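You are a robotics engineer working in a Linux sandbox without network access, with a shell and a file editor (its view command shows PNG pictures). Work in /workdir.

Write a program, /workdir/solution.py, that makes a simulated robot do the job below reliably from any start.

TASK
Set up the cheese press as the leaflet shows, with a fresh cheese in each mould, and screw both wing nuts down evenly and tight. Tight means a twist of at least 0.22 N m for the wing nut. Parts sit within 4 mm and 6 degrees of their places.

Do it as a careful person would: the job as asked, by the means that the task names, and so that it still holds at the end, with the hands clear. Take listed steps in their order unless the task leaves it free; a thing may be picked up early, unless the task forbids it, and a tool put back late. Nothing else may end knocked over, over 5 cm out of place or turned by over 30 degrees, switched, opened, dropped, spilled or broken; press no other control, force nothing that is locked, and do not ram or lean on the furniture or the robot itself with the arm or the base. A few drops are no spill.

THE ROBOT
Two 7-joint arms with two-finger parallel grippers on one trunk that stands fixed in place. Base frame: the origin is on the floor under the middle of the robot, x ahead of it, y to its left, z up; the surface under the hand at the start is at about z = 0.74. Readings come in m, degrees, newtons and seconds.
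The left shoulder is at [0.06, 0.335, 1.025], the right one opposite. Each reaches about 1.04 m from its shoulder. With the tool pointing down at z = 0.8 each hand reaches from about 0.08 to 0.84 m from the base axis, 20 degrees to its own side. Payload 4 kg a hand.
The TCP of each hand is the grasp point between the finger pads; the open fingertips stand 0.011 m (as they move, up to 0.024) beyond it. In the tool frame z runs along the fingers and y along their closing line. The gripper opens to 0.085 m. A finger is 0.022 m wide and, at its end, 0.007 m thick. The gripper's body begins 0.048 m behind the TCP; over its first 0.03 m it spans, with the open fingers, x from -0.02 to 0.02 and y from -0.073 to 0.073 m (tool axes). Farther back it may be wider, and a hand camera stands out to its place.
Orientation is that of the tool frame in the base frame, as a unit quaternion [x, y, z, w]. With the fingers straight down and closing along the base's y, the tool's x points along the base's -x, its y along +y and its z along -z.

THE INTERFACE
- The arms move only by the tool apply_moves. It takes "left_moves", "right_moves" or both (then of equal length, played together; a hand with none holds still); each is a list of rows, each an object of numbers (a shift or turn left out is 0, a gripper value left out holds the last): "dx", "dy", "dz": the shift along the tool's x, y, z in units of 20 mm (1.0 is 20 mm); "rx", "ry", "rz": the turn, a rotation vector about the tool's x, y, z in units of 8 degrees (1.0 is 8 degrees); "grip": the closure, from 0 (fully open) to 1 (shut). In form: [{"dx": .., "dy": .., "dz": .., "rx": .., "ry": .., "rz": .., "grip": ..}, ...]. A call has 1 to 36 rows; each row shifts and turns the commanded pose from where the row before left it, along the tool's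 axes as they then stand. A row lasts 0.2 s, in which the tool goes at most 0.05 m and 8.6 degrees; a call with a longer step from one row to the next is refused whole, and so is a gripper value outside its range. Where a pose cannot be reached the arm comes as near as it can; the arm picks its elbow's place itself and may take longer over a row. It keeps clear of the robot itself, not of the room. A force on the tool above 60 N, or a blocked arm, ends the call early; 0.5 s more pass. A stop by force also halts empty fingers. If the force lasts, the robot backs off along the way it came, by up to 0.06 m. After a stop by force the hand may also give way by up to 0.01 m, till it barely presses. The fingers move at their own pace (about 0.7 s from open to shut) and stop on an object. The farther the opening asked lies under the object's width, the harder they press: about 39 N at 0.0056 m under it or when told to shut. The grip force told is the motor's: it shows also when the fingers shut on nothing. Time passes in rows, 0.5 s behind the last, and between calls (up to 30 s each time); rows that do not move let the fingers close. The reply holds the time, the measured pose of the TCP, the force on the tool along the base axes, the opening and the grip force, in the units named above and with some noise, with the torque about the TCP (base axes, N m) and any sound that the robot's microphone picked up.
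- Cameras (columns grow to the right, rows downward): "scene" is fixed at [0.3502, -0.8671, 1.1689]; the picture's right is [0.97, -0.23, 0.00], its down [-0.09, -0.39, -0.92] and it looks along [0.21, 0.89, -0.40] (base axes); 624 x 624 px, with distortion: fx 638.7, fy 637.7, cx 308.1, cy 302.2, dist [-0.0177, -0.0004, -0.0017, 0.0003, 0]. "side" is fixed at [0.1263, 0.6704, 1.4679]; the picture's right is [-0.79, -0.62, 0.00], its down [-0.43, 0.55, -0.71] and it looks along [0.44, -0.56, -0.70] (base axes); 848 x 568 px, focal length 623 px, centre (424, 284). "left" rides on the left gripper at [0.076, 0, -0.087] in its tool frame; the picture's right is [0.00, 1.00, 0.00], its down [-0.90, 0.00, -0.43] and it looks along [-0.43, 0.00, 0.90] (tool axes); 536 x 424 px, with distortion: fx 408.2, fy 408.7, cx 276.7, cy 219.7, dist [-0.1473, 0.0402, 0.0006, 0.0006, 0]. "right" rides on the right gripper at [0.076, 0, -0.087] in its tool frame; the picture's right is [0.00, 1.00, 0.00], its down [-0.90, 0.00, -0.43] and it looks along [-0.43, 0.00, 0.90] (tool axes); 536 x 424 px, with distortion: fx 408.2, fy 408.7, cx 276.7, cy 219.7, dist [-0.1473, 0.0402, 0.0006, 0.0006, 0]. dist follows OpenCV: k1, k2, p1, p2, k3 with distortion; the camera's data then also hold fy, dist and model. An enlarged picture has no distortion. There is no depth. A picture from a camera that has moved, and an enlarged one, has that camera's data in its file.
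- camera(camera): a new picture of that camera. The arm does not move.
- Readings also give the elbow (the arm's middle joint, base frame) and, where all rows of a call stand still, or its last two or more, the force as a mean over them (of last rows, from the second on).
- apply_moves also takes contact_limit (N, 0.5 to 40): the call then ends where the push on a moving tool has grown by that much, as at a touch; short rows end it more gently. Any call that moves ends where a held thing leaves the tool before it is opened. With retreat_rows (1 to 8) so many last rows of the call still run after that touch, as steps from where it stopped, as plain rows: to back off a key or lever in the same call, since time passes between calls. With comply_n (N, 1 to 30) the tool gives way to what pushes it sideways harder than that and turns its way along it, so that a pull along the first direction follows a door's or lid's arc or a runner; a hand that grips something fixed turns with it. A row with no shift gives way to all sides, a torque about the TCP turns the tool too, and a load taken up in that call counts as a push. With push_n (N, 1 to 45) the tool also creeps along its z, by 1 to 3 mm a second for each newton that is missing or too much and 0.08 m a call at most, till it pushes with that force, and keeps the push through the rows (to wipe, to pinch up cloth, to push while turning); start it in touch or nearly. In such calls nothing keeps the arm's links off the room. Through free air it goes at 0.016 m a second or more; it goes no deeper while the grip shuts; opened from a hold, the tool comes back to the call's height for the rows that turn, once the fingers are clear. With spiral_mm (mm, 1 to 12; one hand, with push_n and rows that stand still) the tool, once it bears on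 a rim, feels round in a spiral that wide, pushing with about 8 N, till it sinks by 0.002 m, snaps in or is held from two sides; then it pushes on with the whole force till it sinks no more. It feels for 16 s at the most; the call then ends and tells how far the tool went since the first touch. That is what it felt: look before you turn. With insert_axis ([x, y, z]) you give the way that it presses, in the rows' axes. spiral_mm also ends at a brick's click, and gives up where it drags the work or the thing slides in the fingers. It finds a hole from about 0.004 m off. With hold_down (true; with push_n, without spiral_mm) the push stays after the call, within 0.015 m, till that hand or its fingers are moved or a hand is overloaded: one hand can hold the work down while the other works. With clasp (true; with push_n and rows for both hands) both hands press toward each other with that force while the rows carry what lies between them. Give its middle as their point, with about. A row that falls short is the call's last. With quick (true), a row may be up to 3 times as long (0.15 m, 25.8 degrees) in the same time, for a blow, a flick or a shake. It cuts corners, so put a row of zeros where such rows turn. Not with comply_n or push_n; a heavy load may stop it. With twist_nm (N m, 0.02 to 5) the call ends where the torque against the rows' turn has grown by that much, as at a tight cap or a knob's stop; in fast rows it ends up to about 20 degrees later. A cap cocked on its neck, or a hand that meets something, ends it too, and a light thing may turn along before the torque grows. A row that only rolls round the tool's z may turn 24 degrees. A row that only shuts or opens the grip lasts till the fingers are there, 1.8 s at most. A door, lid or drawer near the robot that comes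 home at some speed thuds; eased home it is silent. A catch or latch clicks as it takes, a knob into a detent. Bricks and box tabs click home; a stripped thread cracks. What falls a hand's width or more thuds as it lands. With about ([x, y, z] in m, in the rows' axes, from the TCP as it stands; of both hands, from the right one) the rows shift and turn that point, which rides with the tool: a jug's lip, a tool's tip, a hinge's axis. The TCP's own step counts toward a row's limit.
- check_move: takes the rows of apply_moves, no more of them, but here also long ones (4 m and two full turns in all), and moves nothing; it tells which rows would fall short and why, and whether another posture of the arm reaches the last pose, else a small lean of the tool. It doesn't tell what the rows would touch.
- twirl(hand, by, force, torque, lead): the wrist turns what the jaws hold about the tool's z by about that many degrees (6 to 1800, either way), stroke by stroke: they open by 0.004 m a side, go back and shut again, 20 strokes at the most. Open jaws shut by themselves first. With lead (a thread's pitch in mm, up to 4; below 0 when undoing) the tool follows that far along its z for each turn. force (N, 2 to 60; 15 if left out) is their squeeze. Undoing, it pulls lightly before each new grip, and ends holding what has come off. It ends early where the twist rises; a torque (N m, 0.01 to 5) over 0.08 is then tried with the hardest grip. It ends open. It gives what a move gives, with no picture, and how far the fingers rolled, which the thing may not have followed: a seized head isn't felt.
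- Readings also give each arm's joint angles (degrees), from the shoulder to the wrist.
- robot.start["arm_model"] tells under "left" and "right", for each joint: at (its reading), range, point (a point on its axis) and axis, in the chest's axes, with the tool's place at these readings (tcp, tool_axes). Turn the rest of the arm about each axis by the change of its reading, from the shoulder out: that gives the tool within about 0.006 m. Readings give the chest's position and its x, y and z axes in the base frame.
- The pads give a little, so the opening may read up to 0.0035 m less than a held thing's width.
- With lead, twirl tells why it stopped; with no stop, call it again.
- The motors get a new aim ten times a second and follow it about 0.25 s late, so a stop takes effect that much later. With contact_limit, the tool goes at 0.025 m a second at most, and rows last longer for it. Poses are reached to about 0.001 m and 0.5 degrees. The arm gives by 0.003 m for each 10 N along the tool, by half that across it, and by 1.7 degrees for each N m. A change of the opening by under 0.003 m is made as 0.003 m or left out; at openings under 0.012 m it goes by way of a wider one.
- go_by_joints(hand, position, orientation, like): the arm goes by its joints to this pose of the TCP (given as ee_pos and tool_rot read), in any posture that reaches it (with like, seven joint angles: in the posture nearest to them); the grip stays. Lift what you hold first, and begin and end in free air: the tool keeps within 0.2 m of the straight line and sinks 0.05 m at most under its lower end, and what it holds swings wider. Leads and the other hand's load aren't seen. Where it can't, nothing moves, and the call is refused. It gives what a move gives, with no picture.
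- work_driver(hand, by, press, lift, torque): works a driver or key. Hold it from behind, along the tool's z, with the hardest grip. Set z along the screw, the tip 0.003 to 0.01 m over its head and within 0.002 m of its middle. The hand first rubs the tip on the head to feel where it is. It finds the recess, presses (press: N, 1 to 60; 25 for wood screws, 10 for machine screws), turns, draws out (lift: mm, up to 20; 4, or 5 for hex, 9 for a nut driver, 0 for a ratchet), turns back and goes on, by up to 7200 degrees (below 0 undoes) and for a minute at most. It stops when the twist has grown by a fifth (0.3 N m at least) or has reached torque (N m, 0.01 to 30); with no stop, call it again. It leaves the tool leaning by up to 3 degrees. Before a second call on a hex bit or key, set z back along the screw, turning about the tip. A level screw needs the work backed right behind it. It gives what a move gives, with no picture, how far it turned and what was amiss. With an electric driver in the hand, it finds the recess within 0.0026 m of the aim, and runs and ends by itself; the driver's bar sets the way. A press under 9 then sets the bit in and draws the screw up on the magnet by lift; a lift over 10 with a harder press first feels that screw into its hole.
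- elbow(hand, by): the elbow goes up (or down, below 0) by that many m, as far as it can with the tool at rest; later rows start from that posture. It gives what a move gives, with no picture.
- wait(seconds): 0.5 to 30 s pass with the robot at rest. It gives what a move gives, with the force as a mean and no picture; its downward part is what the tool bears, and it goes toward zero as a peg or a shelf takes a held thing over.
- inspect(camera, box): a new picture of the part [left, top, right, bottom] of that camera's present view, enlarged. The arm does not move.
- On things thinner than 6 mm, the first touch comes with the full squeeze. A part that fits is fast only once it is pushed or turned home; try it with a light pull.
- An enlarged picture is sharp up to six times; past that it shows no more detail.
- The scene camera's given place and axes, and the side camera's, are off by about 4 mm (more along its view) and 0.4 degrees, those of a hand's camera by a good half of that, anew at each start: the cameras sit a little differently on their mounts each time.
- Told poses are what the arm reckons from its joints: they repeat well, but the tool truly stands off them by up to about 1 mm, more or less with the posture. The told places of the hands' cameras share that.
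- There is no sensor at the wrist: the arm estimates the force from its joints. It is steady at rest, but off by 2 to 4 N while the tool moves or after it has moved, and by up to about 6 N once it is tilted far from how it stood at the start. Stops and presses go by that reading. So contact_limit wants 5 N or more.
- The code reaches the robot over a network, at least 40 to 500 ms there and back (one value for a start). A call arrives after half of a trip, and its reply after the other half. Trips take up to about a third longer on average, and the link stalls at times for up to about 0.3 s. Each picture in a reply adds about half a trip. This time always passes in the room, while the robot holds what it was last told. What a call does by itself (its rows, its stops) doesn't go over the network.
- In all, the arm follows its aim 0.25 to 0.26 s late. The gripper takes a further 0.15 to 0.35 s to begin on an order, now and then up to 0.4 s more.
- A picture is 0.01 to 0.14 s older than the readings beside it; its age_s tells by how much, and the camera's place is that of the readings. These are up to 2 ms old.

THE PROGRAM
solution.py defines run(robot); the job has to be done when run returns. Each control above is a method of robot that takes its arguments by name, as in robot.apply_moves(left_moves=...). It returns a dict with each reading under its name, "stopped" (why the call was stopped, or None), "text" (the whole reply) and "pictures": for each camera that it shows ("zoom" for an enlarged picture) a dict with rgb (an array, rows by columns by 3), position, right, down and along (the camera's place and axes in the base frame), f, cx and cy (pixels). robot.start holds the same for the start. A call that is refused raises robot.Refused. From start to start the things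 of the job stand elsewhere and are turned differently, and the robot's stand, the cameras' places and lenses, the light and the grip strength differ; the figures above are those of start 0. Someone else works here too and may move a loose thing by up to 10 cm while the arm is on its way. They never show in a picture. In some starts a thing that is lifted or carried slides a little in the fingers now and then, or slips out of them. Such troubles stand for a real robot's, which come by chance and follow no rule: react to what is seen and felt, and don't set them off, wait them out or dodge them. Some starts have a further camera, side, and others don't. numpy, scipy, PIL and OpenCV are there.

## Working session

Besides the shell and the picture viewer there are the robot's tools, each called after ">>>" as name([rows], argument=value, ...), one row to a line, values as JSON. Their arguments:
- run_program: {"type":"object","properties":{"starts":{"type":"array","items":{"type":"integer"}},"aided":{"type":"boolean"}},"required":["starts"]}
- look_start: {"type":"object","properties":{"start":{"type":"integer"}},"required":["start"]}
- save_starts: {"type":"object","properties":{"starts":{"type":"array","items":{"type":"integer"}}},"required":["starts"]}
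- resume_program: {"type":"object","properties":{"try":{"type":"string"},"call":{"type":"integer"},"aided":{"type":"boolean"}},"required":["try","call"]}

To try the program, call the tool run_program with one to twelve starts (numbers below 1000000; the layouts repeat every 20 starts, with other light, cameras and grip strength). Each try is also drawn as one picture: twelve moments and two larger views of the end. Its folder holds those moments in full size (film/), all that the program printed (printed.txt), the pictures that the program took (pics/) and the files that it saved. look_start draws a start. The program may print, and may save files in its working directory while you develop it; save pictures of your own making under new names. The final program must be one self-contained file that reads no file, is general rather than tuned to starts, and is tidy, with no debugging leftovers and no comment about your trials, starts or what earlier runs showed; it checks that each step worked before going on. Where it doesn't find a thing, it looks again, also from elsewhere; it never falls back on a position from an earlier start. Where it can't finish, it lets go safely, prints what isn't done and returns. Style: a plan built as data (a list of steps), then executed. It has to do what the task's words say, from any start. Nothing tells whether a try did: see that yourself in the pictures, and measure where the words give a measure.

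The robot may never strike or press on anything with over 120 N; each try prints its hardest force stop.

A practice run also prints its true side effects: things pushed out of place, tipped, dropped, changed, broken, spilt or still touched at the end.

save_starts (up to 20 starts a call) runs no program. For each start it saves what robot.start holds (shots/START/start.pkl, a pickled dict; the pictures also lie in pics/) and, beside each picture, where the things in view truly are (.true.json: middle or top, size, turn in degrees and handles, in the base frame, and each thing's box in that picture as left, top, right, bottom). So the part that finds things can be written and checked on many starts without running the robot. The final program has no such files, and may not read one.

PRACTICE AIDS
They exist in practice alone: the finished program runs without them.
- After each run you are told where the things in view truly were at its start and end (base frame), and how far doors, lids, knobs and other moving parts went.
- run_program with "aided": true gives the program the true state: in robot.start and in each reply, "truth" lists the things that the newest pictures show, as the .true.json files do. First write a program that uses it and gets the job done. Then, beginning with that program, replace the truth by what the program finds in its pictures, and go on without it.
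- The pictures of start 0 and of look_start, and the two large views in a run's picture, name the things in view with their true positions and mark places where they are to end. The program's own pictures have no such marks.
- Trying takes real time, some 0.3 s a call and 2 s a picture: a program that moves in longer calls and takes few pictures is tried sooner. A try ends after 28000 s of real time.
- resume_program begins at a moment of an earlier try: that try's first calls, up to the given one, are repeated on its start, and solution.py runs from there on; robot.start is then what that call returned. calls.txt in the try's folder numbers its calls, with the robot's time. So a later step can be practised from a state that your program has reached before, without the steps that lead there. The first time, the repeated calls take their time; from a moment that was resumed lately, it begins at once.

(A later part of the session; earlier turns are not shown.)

```bash
cd /workdir; ls; cmp solution.py final_047.py && echo same; diff -r src src_046; wc -l src/*
```

```text
dev
final_047.py
pics
runs
shots
solution.py
src
src_030
src_034
src_035
src_038
src_041
src_043
src_044
src_045
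src_046
start0
same
diff -r src/f_planner.py src_046/f_planner.py
68,78d67
< def fallen_washer_grips(rest):
<     """By the ends of its level diameter; shallow and with the pads set off, it can be had from beside a step."""
<     jaws, point = JAWS[WASHER], 0.002 * Z
<     slants = range(-30, 61, 10) if rest.tilt else (-10, 0, 10)
<     for slant, side, offset, depth in itertools.product(slants, (1, -1), (0, 6, -6), (5, 3.5, 2, 0.8, 0)):
<         R = pointing(90 * side, slant * side)
<         tool = Pose(rest(point) + R @ (offset * MM, 0, depth * MM - fingertip(jaws.width)), R)
<         cost = 0.01 * abs(slant - rest.tilt / 2) + 0.3 * (side < 0) + 0.05 * abs(offset) + 0.6 * max(0, 3.5 - depth)
<         yield Grip(rest.inverse() @ tool, point, jaws, cost, False)
< 
< 
96,97c85
<     (WASHER, UPRIGHT): [*pinches((0, 0, 3.5), [0], 1.1, JAWS[WASHER]), *fallen_washer_grips(UPRIGHT)],
<     **{(WASHER, rest): fallen_washer_grips(rest) for rest in WASHER.tumbles},
---
>     (WASHER, UPRIGHT): pinches((0, 0, 3.5), [0], 1.1, JAWS[WASHER]),
105,106c93,94
<        for kind, height, like in ((MOULD, 36, MOULD), (CHEESE, 30, CHEESE), (FOLLOWER, 6, DISC), (PUSHER, 20, PUSHER))
<        for rest in kind.tumbles}}.items()}
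---
>        for kind, height, like in ((MOULD, 36, MOULD), (CHEESE, 30, CHEESE), (FOLLOWER, 6, DISC), (PUSHER, 20, PUSHER),
>                                   (WASHER, 2, WASHER)) for rest in kind.tumbles}}.items()}
   255 src/a_geometry.py
   191 src/b_parts.py
   306 src/c_vision.py
   300 src/d_arm.py
   259 src/e_room.py
   223 src/f_planner.py
   265 src/g_pilot.py
   374 src/h_job.py
  2173 total
# Notes (cheese press)
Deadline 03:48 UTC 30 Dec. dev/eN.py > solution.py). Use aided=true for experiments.
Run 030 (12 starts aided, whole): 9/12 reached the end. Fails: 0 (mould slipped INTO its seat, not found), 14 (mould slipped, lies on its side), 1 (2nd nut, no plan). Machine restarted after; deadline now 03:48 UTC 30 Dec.
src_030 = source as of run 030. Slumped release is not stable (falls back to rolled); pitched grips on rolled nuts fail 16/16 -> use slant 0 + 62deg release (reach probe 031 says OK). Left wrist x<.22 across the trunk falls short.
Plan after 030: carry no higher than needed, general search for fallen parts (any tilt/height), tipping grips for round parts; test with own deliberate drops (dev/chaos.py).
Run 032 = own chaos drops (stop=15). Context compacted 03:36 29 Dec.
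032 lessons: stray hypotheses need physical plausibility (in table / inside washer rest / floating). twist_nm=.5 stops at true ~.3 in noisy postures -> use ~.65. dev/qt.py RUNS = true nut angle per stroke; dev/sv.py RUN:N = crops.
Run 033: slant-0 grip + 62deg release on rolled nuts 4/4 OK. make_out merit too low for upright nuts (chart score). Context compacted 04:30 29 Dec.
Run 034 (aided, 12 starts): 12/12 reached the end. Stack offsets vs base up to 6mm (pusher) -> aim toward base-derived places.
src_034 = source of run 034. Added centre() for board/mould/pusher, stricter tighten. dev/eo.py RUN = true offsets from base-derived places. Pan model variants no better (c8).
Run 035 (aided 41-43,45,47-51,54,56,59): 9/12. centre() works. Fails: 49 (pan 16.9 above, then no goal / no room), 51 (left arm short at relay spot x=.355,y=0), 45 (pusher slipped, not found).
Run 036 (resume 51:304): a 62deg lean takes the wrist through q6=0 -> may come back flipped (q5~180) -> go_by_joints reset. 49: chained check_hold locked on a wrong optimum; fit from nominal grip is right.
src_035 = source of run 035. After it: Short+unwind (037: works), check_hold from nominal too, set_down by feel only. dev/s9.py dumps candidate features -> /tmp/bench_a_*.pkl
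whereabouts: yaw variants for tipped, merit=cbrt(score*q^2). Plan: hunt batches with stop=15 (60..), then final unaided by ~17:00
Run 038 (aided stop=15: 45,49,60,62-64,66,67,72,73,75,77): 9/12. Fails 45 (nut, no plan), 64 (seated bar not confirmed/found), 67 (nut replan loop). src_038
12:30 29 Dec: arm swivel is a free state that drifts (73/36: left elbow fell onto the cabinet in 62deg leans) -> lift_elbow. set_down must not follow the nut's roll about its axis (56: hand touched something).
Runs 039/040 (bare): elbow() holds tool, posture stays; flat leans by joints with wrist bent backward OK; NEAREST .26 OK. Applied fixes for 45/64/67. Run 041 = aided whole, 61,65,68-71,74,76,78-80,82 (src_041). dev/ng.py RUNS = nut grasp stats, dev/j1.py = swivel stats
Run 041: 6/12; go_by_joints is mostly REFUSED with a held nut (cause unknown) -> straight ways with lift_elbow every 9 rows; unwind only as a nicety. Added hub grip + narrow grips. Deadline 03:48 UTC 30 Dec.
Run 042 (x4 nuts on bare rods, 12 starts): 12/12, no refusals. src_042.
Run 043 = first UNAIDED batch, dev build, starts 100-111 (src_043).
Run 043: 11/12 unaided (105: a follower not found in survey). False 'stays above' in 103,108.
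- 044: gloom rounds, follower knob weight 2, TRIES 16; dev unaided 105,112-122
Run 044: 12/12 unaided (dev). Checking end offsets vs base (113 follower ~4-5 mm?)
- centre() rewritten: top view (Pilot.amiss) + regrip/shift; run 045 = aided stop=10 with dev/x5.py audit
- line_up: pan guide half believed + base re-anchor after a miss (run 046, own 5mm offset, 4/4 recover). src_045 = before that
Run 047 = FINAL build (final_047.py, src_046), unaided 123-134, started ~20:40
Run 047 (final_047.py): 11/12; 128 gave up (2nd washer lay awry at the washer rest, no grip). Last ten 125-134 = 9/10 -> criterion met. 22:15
```

```bash
cd /workdir; cat src/f_planner.py; cat dev/p5.py
```

```text
# ------------------------------------------------------------------------------ grips and carries

# Widths between the pads: of the part, on the way to it, as asked for when holding, and to let go.
Jaws = namedtuple("Jaws", "width opening squeeze release")
# The tool's pose in the part's frame, the point it pinches, and whether the part can be fitted from this grip.
Grip = namedtuple("Grip", "tool point jaws cost fine")
# A pose to bring a part to: how high it starts to go in, how far above it it is let go, and its turn on the way in.
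Goal = namedtuple("Goal", "pose rest entry drop swing fine", defaults=(0.0, 0.0, 0.0, False))
Carry = namedtuple("Carry", "cost hand thing grip pick goal")

APPROACH, HOVER = 0.035, 0.008
DISC, HUB = "the follower's disc", "the wing nut's hub"
# The greatest tilts at which parts may be let go and still fall onto their feet.
SLANTS = {NUT: (28,), MOULD: (28,), CHEESE: (28,), PUSHER: (28,), FOLLOWER: (28, 45, 55), WASHER: (28, 45), BAR: (45,)}
JAWS = {kind: Jaws(*np.array(widths) * MM) for kind, widths in {
    PAN: (2, 25, 0, 20), BOARD: (14, 35, 0, 30), MOULD: (60, 80, 0, 70), CHEESE: (51, 72, 49.6, 62),
    FOLLOWER: (16, 35, 0, 28), PUSHER: (38, 58, 0, 50), BAR: (34, 47, 0, 45), WASHER: (28, 44, 0, 38),
    NUT: (48, 64, 0, 60), DISC: (52, 72, 0, 64), HUB: (18, 32, 0, 28)}.items()}


def pinches(point, yaws, floor, jaws, rest=UPRIGHT, rolls=(0,), cost=0.0, fine=True):
    """Grips on a point of a resting part, in millimetres, with the pads' lowest corner at the height floor."""
    point = np.array(point) * MM
    for yaw, pitch, roll in itertools.product(yaws, (0, 10, -10, 20, -20, 30, -30), rolls):
        R = spin(spin(Z, yaw)[:, 0], roll) @ pointing(yaw, pitch)
        corner = PAD_HALF * abs(R[2, 0]) + (jaws.opening / 2 + 0.007) * abs(R[2, 1])
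        depth = (point[2] - floor * MM - corner) / -R[2, 2]
        tool = rest.inverse() @ Pose(point + (depth - fingertip(jaws.width)) * R[:, 2], R)
        awkward = cost + 0.04 * abs(pitch) + 0.02 * max(0, -pitch) + 0.1 * abs(roll)
        if depth > 0:
            yield Grip(tool, rest.local(point), jaws, awkward, fine and abs(pitch) <= 20 and not roll)


def bar_grips():
    for side, (offset, cost) in itertools.product((-1, 1), ((50, 0.0), (70, 0.8), (100, 1.5))):
        point, yaw = (side * offset, 0, 13), 90 + 90 * side
        yield from pinches(point, [yaw], 2.5, JAWS[BAR], UPRIGHT, (0, 7, -7, 14, -14), cost, offset < 80)
        yield from pinches(point, [yaw + 180], 2.5, JAWS[BAR], UPRIGHT, (0, 7, -7, 14, -14), cost + 0.5, False)


def lying_nut_grips(rest, length):
    """Endwise, to move the nut, and by its wing tips, of which one may lie right on the table."""
    endwise = Jaws(length * MM, 0.036, 0.0, 0.028)
    yield from pinches((0, -3, 9), (0, 180), 1.5, endwise, rest, cost=1.0, fine=False)
    for slant, side in itertools.product((0,) if rest is NUT_ROLLED else range(-30, 51, 10), (1, -1)):
        R = pointing(90 * side, slant * side)
        edge, y = (-side, max(3.5, 12 - 0.3 * slant)) if slant > 0 else (side, -5 - 0.2 * slant)
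        tool = Pose(np.array([0, y, 0.4]) * MM - R @ (edge * PAD_HALF, 0, fingertip(JAWS[NUT].width)), R)
        cost = 0.7 * (slant < 40) + 0.01 * (50 - slant) + 0.3 * (side < 0)
        yield Grip(rest.inverse() @ tool, 0.015 * Z, JAWS[NUT], cost, False)


def tumbled_grips(kind, rest, height, jaws):
    """Across a round part that has tipped over, best slanted from its top's side; or endwise, to move it."""
    point, top, length = height * MM * Z, kind.shape.size[0] / MM, kind.shape.bounds[1, 2]
    if round(rest.tilt) == 90 and kind is not FOLLOWER:
        endwise = Jaws(length, length + 0.018, (length - 0.0008) * bool(jaws.squeeze), length + 0.012)
        yield from pinches((0, 0, top - 10), (0, 180), max(top / 2 - 8, top - 24), endwise, rest, cost=1.0, fine=False)
    for slant, side, depth in itertools.product(range(-45, 61, 15), (1, -1), (0.008, 0.004)):
        R = pointing(90 * side, slant * side)
        tool = Pose(rest(point) + (depth - fingertip(jaws.width)) * R[:, 2], R)
        cost = 0.01 * abs(slant - rest.tilt / 2) + 0.3 * (side < 0) + 0.5 * (depth < 0.008)
        yield Grip(rest.inverse() @ tool, point, jaws, cost, False)


def fallen_washer_grips(rest):
    """By the ends of its level diameter; shallow and with the pads set off, it can be had from beside a step."""
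    jaws, point = JAWS[WASHER], 0.002 * Z
    slants = range(-30, 61, 10) if rest.tilt else (-10, 0, 10)
    for slant, side, offset, depth in itertools.product(slants, (1, -1), (0, 6, -6), (5, 3.5, 2, 0.8, 0)):
        R = pointing(90 * side, slant * side)
        tool = Pose(rest(point) + R @ (offset * MM, 0, depth * MM - fingertip(jaws.width)), R)
        cost = 0.01 * abs(slant - rest.tilt / 2) + 0.3 * (side < 0) + 0.05 * abs(offset) + 0.6 * max(0, 3.5 - depth)
        yield Grip(rest.inverse() @ tool, point, jaws, cost, False)


def ranked(grips):
    """The grips from the easiest on, and once more with the fingers barely open, for where it is cramped."""
    grips = list(grips)
    narrow = [grip._replace(jaws=grip.jaws._replace(opening=max(grip.jaws.width + 0.007, 0.014)), cost=grip.cost + 4)
              for grip in grips]
    return sorted(grips + narrow, key=lambda grip: grip.cost)


GRIPS = {key: ranked(grips) for key, grips in {
    (PAN, UPRIGHT): [*pinches((20, 46, 13), [180], 7, JAWS[PAN]), *pinches((-20, 46, 13), [0], 7, JAWS[PAN])],
    (BOARD, UPRIGHT): pinches((0, 0, 26), range(0, 180, 30), 17, JAWS[BOARD]),
    (MOULD, UPRIGHT): pinches((0, 0, 38), [0], 25, JAWS[MOULD]),
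    (CHEESE, UPRIGHT): pinches((0, 0, 37), [0], 29, JAWS[CHEESE]),
    (FOLLOWER, UPRIGHT): pinches((0, 0, 23), [0], 15, JAWS[FOLLOWER]),
    (PUSHER, UPRIGHT): pinches((0, 0, 20), [0], 10, JAWS[PUSHER]),
    (BAR, UPRIGHT): bar_grips(),
    (WASHER, ON_POST): pinches((0, 0, 2), [0], -4, JAWS[WASHER]),
    (WASHER, UPRIGHT): [*pinches((0, 0, 3.5), [0], 1.1, JAWS[WASHER]), *fallen_washer_grips(UPRIGHT)],
    **{(WASHER, rest): fallen_washer_grips(rest) for rest in WASHER.tumbles},
    (NUT, UPRIGHT): [*pinches((0, 0, 14), [90], 5, JAWS[NUT]), *pinches((0, 0, 6), [0], 1.5, JAWS[HUB], fine=False)],
    (NUT, NUT_LYING): lying_nut_grips(NUT_LYING, 16),
    (NUT, NUT_ROLLED): lying_nut_grips(NUT_ROLLED, 16.5),
    (NUT, NUT_SLUMPED): lying_nut_grips(NUT_SLUMPED, 18.8),
    (BAR, *BAR.tumbles): [grip for x in (-40, 0, 40) for grip in pinches(
        (x, 0, 26), (0, 180), 17, Jaws(0.02, 0.04, 0.0, 0.05), *BAR.tumbles, fine=False)],
    **{(kind, rest): tumbled_grips(kind, rest, height, JAWS[like])
       for kind, height, like in ((MOULD, 36, MOULD), (CHEESE, 30, CHEESE), (FOLLOWER, 6, DISC), (PUSHER, 20, PUSHER))
       for rest in kind.tumbles}}.items()}


def resting_pose(goal, held):
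    """The tool's pose that brings a part, held at this pose, to where it is let go."""
    return (goal.pose @ held.inverse()).shifted(goal.drop * Z)


class Planner:
    """Chooses hand, grip and goal for one thing, by way of free spots on the table if need be."""

    def __init__(self, room, hands, thing, failures):
        self.room, self.hands, self.thing, self.failures = room, hands, thing, failures
        self.obstacles = room.obstacles([thing])

    def cheapest(self, hand, options, opening):
        """The cost and the choice of the best option: a choice, its own cost, and the tool's poses for it."""
        strained = []
        for choice, cost, tools in options:
            if hand.strain(tools[0]) < np.inf:
                cost += sum(norm(tools[0].p - failed.p) < 0.03 and norm(turn_of(tools[0].R.T @ failed.R)) < 25
                            for failed in self.failures)
                strained.append((cost + max(map(hand.strain, tools)), choice, tools))
        best = np.inf, None
        for cost, choice, tools in sorted(strained, key=lambda option: option[0]):
            above = [tools[0].shifted(rise * Z) for rise in (0.025, 0.055, 0.085, 0.12)]
            for share, poses in (1, tools), (0.5, above):
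                if cost < best[0]:
                    cost += share * max(self.obstacles.squeeze(tool, opening) for tool in poses)
            if cost < best[0]:
                best = cost, choice
        return best

    def best_pick(self, hand, grip, pose, rest):
        options = [(part, 0.0, [part @ grip.tool, (part @ grip.tool).shifted(APPROACH * Z)])
                   for part in look_alikes(self.thing.kind.period, pose, rest)]
        return self.cheapest(hand, options, grip.jaws.opening)

    def ways_to(self, goal):
        """The goals that come to the same as this one. A part that is let go at a slant settles on its foot."""
        kind = self.thing.kind
        slants = SLANTS[kind] if self.thing.rest.tilt and goal.rest is UPRIGHT and not goal.fine else ()
        slanted = [kind.tipped(slant) for slant in slants]
        for pose in look_alikes(0 if goal.swing else kind.period, goal.pose, goal.rest):
            yield goal._replace(pose=pose)
            for rest in slanted:
                yield goal._replace(pose=pose @ Pose(R=rest.R), drop=rest.p[2] + 0.0006)

    def best_goal(self, hand, grip, held, goals):
        options = []
        for goal in (way for goal in goals if grip.fine or not goal.fine for way in self.ways_to(goal)):
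            tool = resting_pose(goal, held)
            tools = [tool, tool.shifted((goal.entry + HOVER) * Z)]
            tools += [tool.turned(-share * goal.swing * Z, goal.pose.p) for share in (0.5, 1) if goal.swing]
            if abs(tool.R[2, 1]) < 0.75:
                options.append((goal, 0.017 * goal.pose.tilt * (goal.rest is UPRIGHT), tools))
        return self.cheapest(hand, options, grip.jaws.release)

    def best_carry(self, pose, rest, goals, limit, memory):
        """The cheapest single carry from a pose to one of the goals; memory keeps what the goals cost."""
        best = Carry(limit, *[None] * 5)
        for grip, hand in itertools.product(GRIPS[self.thing.kind, rest], self.hands):
            key = hand, grip.tool.p.tobytes(), grip.tool.R.tobytes(), grip.fine
            if grip.cost >= best.cost or memory.get(key, [0])[0] + grip.cost >= best.cost:
                continue
            cost, part = self.best_pick(hand, grip, pose, rest)
            if grip.cost + cost < best.cost:
                if key not in memory:
                    memory[key] = self.best_goal(hand, grip, grip.tool.inverse(), goals)
                if grip.cost + cost + memory[key][0] < best.cost:
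                    best = Carry(grip.cost + cost + memory[key][0], hand, self.thing, grip, part, memory[key][1])
        return best

    def free_spots(self, rest):
        """Goals on the table, place by place. The fingers reach below a washer, so it is let go higher."""
        drop = 0.0055 if self.thing.kind is WASHER else 0.0
        return [[Goal(pose, rest, drop=drop) for pose in poses] for poses in self.room.free_spots(self.thing, rest)]

    def stepping_stones(self, goals, rest, limit, places):
        """Free spots, at so many places at most, from which one carry leads to one of the goals."""
        stones, memory = [], {}
        for spots in self.free_spots(rest)[:8 * places] if goals else []:
            good = [spot for spot in spots if self.best_carry(spot.pose, rest, goals, limit, memory).cost < limit]
            stones, places = stones + good, places - bool(good)
            if not places:
                break
        return stones

    def on_its_side(self):
        """The rest in which the thing is put down if it cannot be stood up at once."""
        if self.thing.kind is NUT:
            return [NUT_ROLLED] * bool(self.thing.rest.tilt)
        return [rest for rest in self.thing.kind.tumbles if abs(rest.tilt - 90) < 1 and self.thing.rest.tilt]

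    def spot_for_load(self, hand):
        """A free spot on the table on which the hand can put what it holds."""
        grip = hand.load.grip
        for rest in (UPRIGHT, *self.on_its_side()):
            options = [self.best_goal(hand, grip, grip.tool.inverse(), spots) for spots in self.free_spots(rest)]
            options = [(cost + 0.03 * rank, goal) for rank, (cost, goal) in enumerate(options) if cost < np.inf]
            if options:
                return min(options, key=lambda option: option[0])[1]
        raise GiveUp(f"there is no room to put the {self.thing.kind.name} down")

    def next_carry(self, seat):
        """The first of the fewest carries that bring the thing to its seat, with easy ones preferred."""
        thing = self.thing
        for limit, places in (3.5, 5), (6.0, 5), (np.inf, 5), (np.inf, 150):
            goals = [seat]
            for rest in (UPRIGHT, *self.on_its_side(), None):
                carry = self.best_carry(thing.pose, thing.rest, goals, limit, {})
                if carry.cost < limit:
                    relays = (not carry.goal.fine) + bool(carry.goal.rest.tilt)
                    return carry._replace(cost=carry.cost + 10 * relays)
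                if rest is None:
                    break
                goals = self.stepping_stones(goals, rest, limit, places)
        return None
# planner coverage on synthetic fallen poses:  p5.py TAG KINDS COUNT STARTS...
exec(open('/workdir/dev/load.py').read())
class R: pass
tag,kinds,count=sys.argv[1],sys.argv[2].split(','),int(sys.argv[3])
def inside(shape,pts):
    g=np.min([s.distance(pts) for s in shape.solids],0); return np.max([g]+[-h.distance(pts) for h in shape.holes],0)
SURF={}
def surface(shape,step):
    if (id(shape),step) not in SURF:
        lo,hi=shape.bounds; g=np.mgrid[lo[0]:hi[0]+1e-4:step,lo[1]:hi[1]+1e-4:step,lo[2]:hi[2]+1e-4:min(step,.001)].reshape(3,-1).T
        d=np.concatenate([inside(shape,c) for c in np.array_split(g,len(g)//200000+1)]); SURF[id(shape),step]=np.vstack([g[(d<1e-5)&(d>-.0012)],shape.skin])
    return SURF[id(shape),step]
def heights(room,without):
    H=np.full((1100,1500),TABLE)
    for t in room.known([without]):
        if t.kind is LEAFLET: continue
        p=t.pose(surface(t.kind.shape,.0007 if t.kind.shape.size.max()<.1 else .001)); c=np.round(p[:,:2]*1000).astype(int)+(0,750); np.maximum.at(H,tuple(c.T),p[:,2])
    return H
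def settle_(kind,H,xy,R0,rng):
    pts=surface(kind.shape,.002 if kind.shape.size.max()<.1 else .004)-kind.shape.middle; pts=pts[::len(pts)//2500+1]; pts=np.vstack([pts,kind.shape.skin-kind.shape.middle])
    def z(R,xy):
        p=pts@R.T; c=np.round((p[:,:2]+xy)*1000).astype(int)+(0,750); return (H[c[:,0].clip(0,1099),c[:,1].clip(0,1499)]-p[:,2]).max()
    R,best,xy0=R0,z(R0,xy),xy
    for i in range(900):
        a=rng.normal(size=3)*(1,1,.3)*rng.choice((.7,3,8)); R2=spin(a,1)@R; xy2=xy+rng.normal(size=2)*.0007*(rng.random()<.5); z2=z(R2,xy2)
        if z2+.45*norm(xy2-xy)<best-1e-6: R,best,xy=R2,z2,xy2
    return Pose(np.r_[xy,best]-R@kind.shape.middle,R)
OUT=[]
for s in map(int,sys.argv[4:]):
    robot=R(); robot.start=pickle.load(open(f'/workdir/shots/{s}/start.pkl','rb')); T={}
    for f in glob.glob(f'/workdir/shots/{s}/pics/*.true.json'):
        for t in json.load(open(f))['things']: T[t['name'],tuple(t['centre'])]=t
    job=Job(robot); room=job.room
    for t in T.values():
        if t['name'] not in KIND: continue
        th=[x for x in room.things if x.kind is KIND[t['name']] and not x.pose][0]; th.pose=truepose(t); th.rest=th.kind.rests[0]
    if [t for t in room.things if not t.pose and t.kind is not LEAFLET]: print(s,'missing'); continue
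    posts=[t.pose.p for t in room.loose(WASHER)]; room.washer_rest.pose=Pose.flat(*np.mean(posts,0)[:2],TABLE,bearing(posts[0]-posts[1]))
    room.note_table(); room.add_rods()
    for k,step in enumerate(PLAN):
        if step.action is not Job.fit_part: continue
        seat=step.details[0]; th=room.loose(seat.kind)[0]; place=job.goal_of(seat); home=th.middle; R0=th.pose.R
        if 'all' in kinds or seat.kind.name[:3] in kinds:
            H=heights(room,th)
            for n in range(count):
                rng=np.random.default_rng([s,k,n]); u=0 if n%2==0 else rng.uniform(.3,1)
                xy=(home+u*(place.pose.p-home))[:2]+rng.normal(size=2)*.014
                turn=spin(Z,rng.uniform(0,360) if not seat.kind.period or seat.kind is NUT else rng.normal()*10+u*wrap(place.pose.yaw-bearing(R0[:,0]),180))
                tip=spin(spin(Z,rng.uniform(0,360))[:,0],rng.uniform(0,90) if seat.kind.shape.size.max()<.1 and seat.kind is not WASHER and rng.random()<.4 else 0)
                pose=settle_(seat.kind,H,xy,tip@turn@R0,rng)
                if seat.kind in (WASHER,MOULD,CHEESE,PUSHER) and pose.tilt>90: pose=pose@Pose(2*seat.kind.shape.middle,spin(X,180))
                th.lie_awry(pose); flat=levelled(th.pose,th.rest); h=flat.p[2]-th.rest.p[2]-TABLE
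                if th.rest in seat.kind.rests and abs(h)<.004 and abs(th.pose.tilt-th.rest.tilt)<12: th.pose,th.awry=flat.shifted(-h*Z),False
                else: th.pose=th.pose.shifted(rng.normal(size=3)*.0008)
                t0=time.time(); c=job.planner(th).next_carry(place); near=min(room.known([th]),key=lambda o:seat.kind.shape.distance(th.pose.local(o.skin)))
                print(s,k,n,seat.kind.name.replace(' ','_'),'u %.1f'%u,'tilt %.0f z %.0f'%(th.pose.tilt,th.middle[2]*1000),'awry' if th.awry else 'flat','by',near.kind.name.replace(' ','_'),'%.0f'%(1000*seat.kind.shape.distance(th.pose.local(near.skin))),'OK %.1f'%c.cost if c else 'NONE','%.0fs'%(time.time()-t0),flush=True)
                if not c: OUT.append(_dumps((job,th,seat),globals(),{'robot':robot})) if '_dumps' in globals() else None
        th.pose,th.rest,th.awry=place.pose,UPRIGHT,False; room.add_to_press(th)
```

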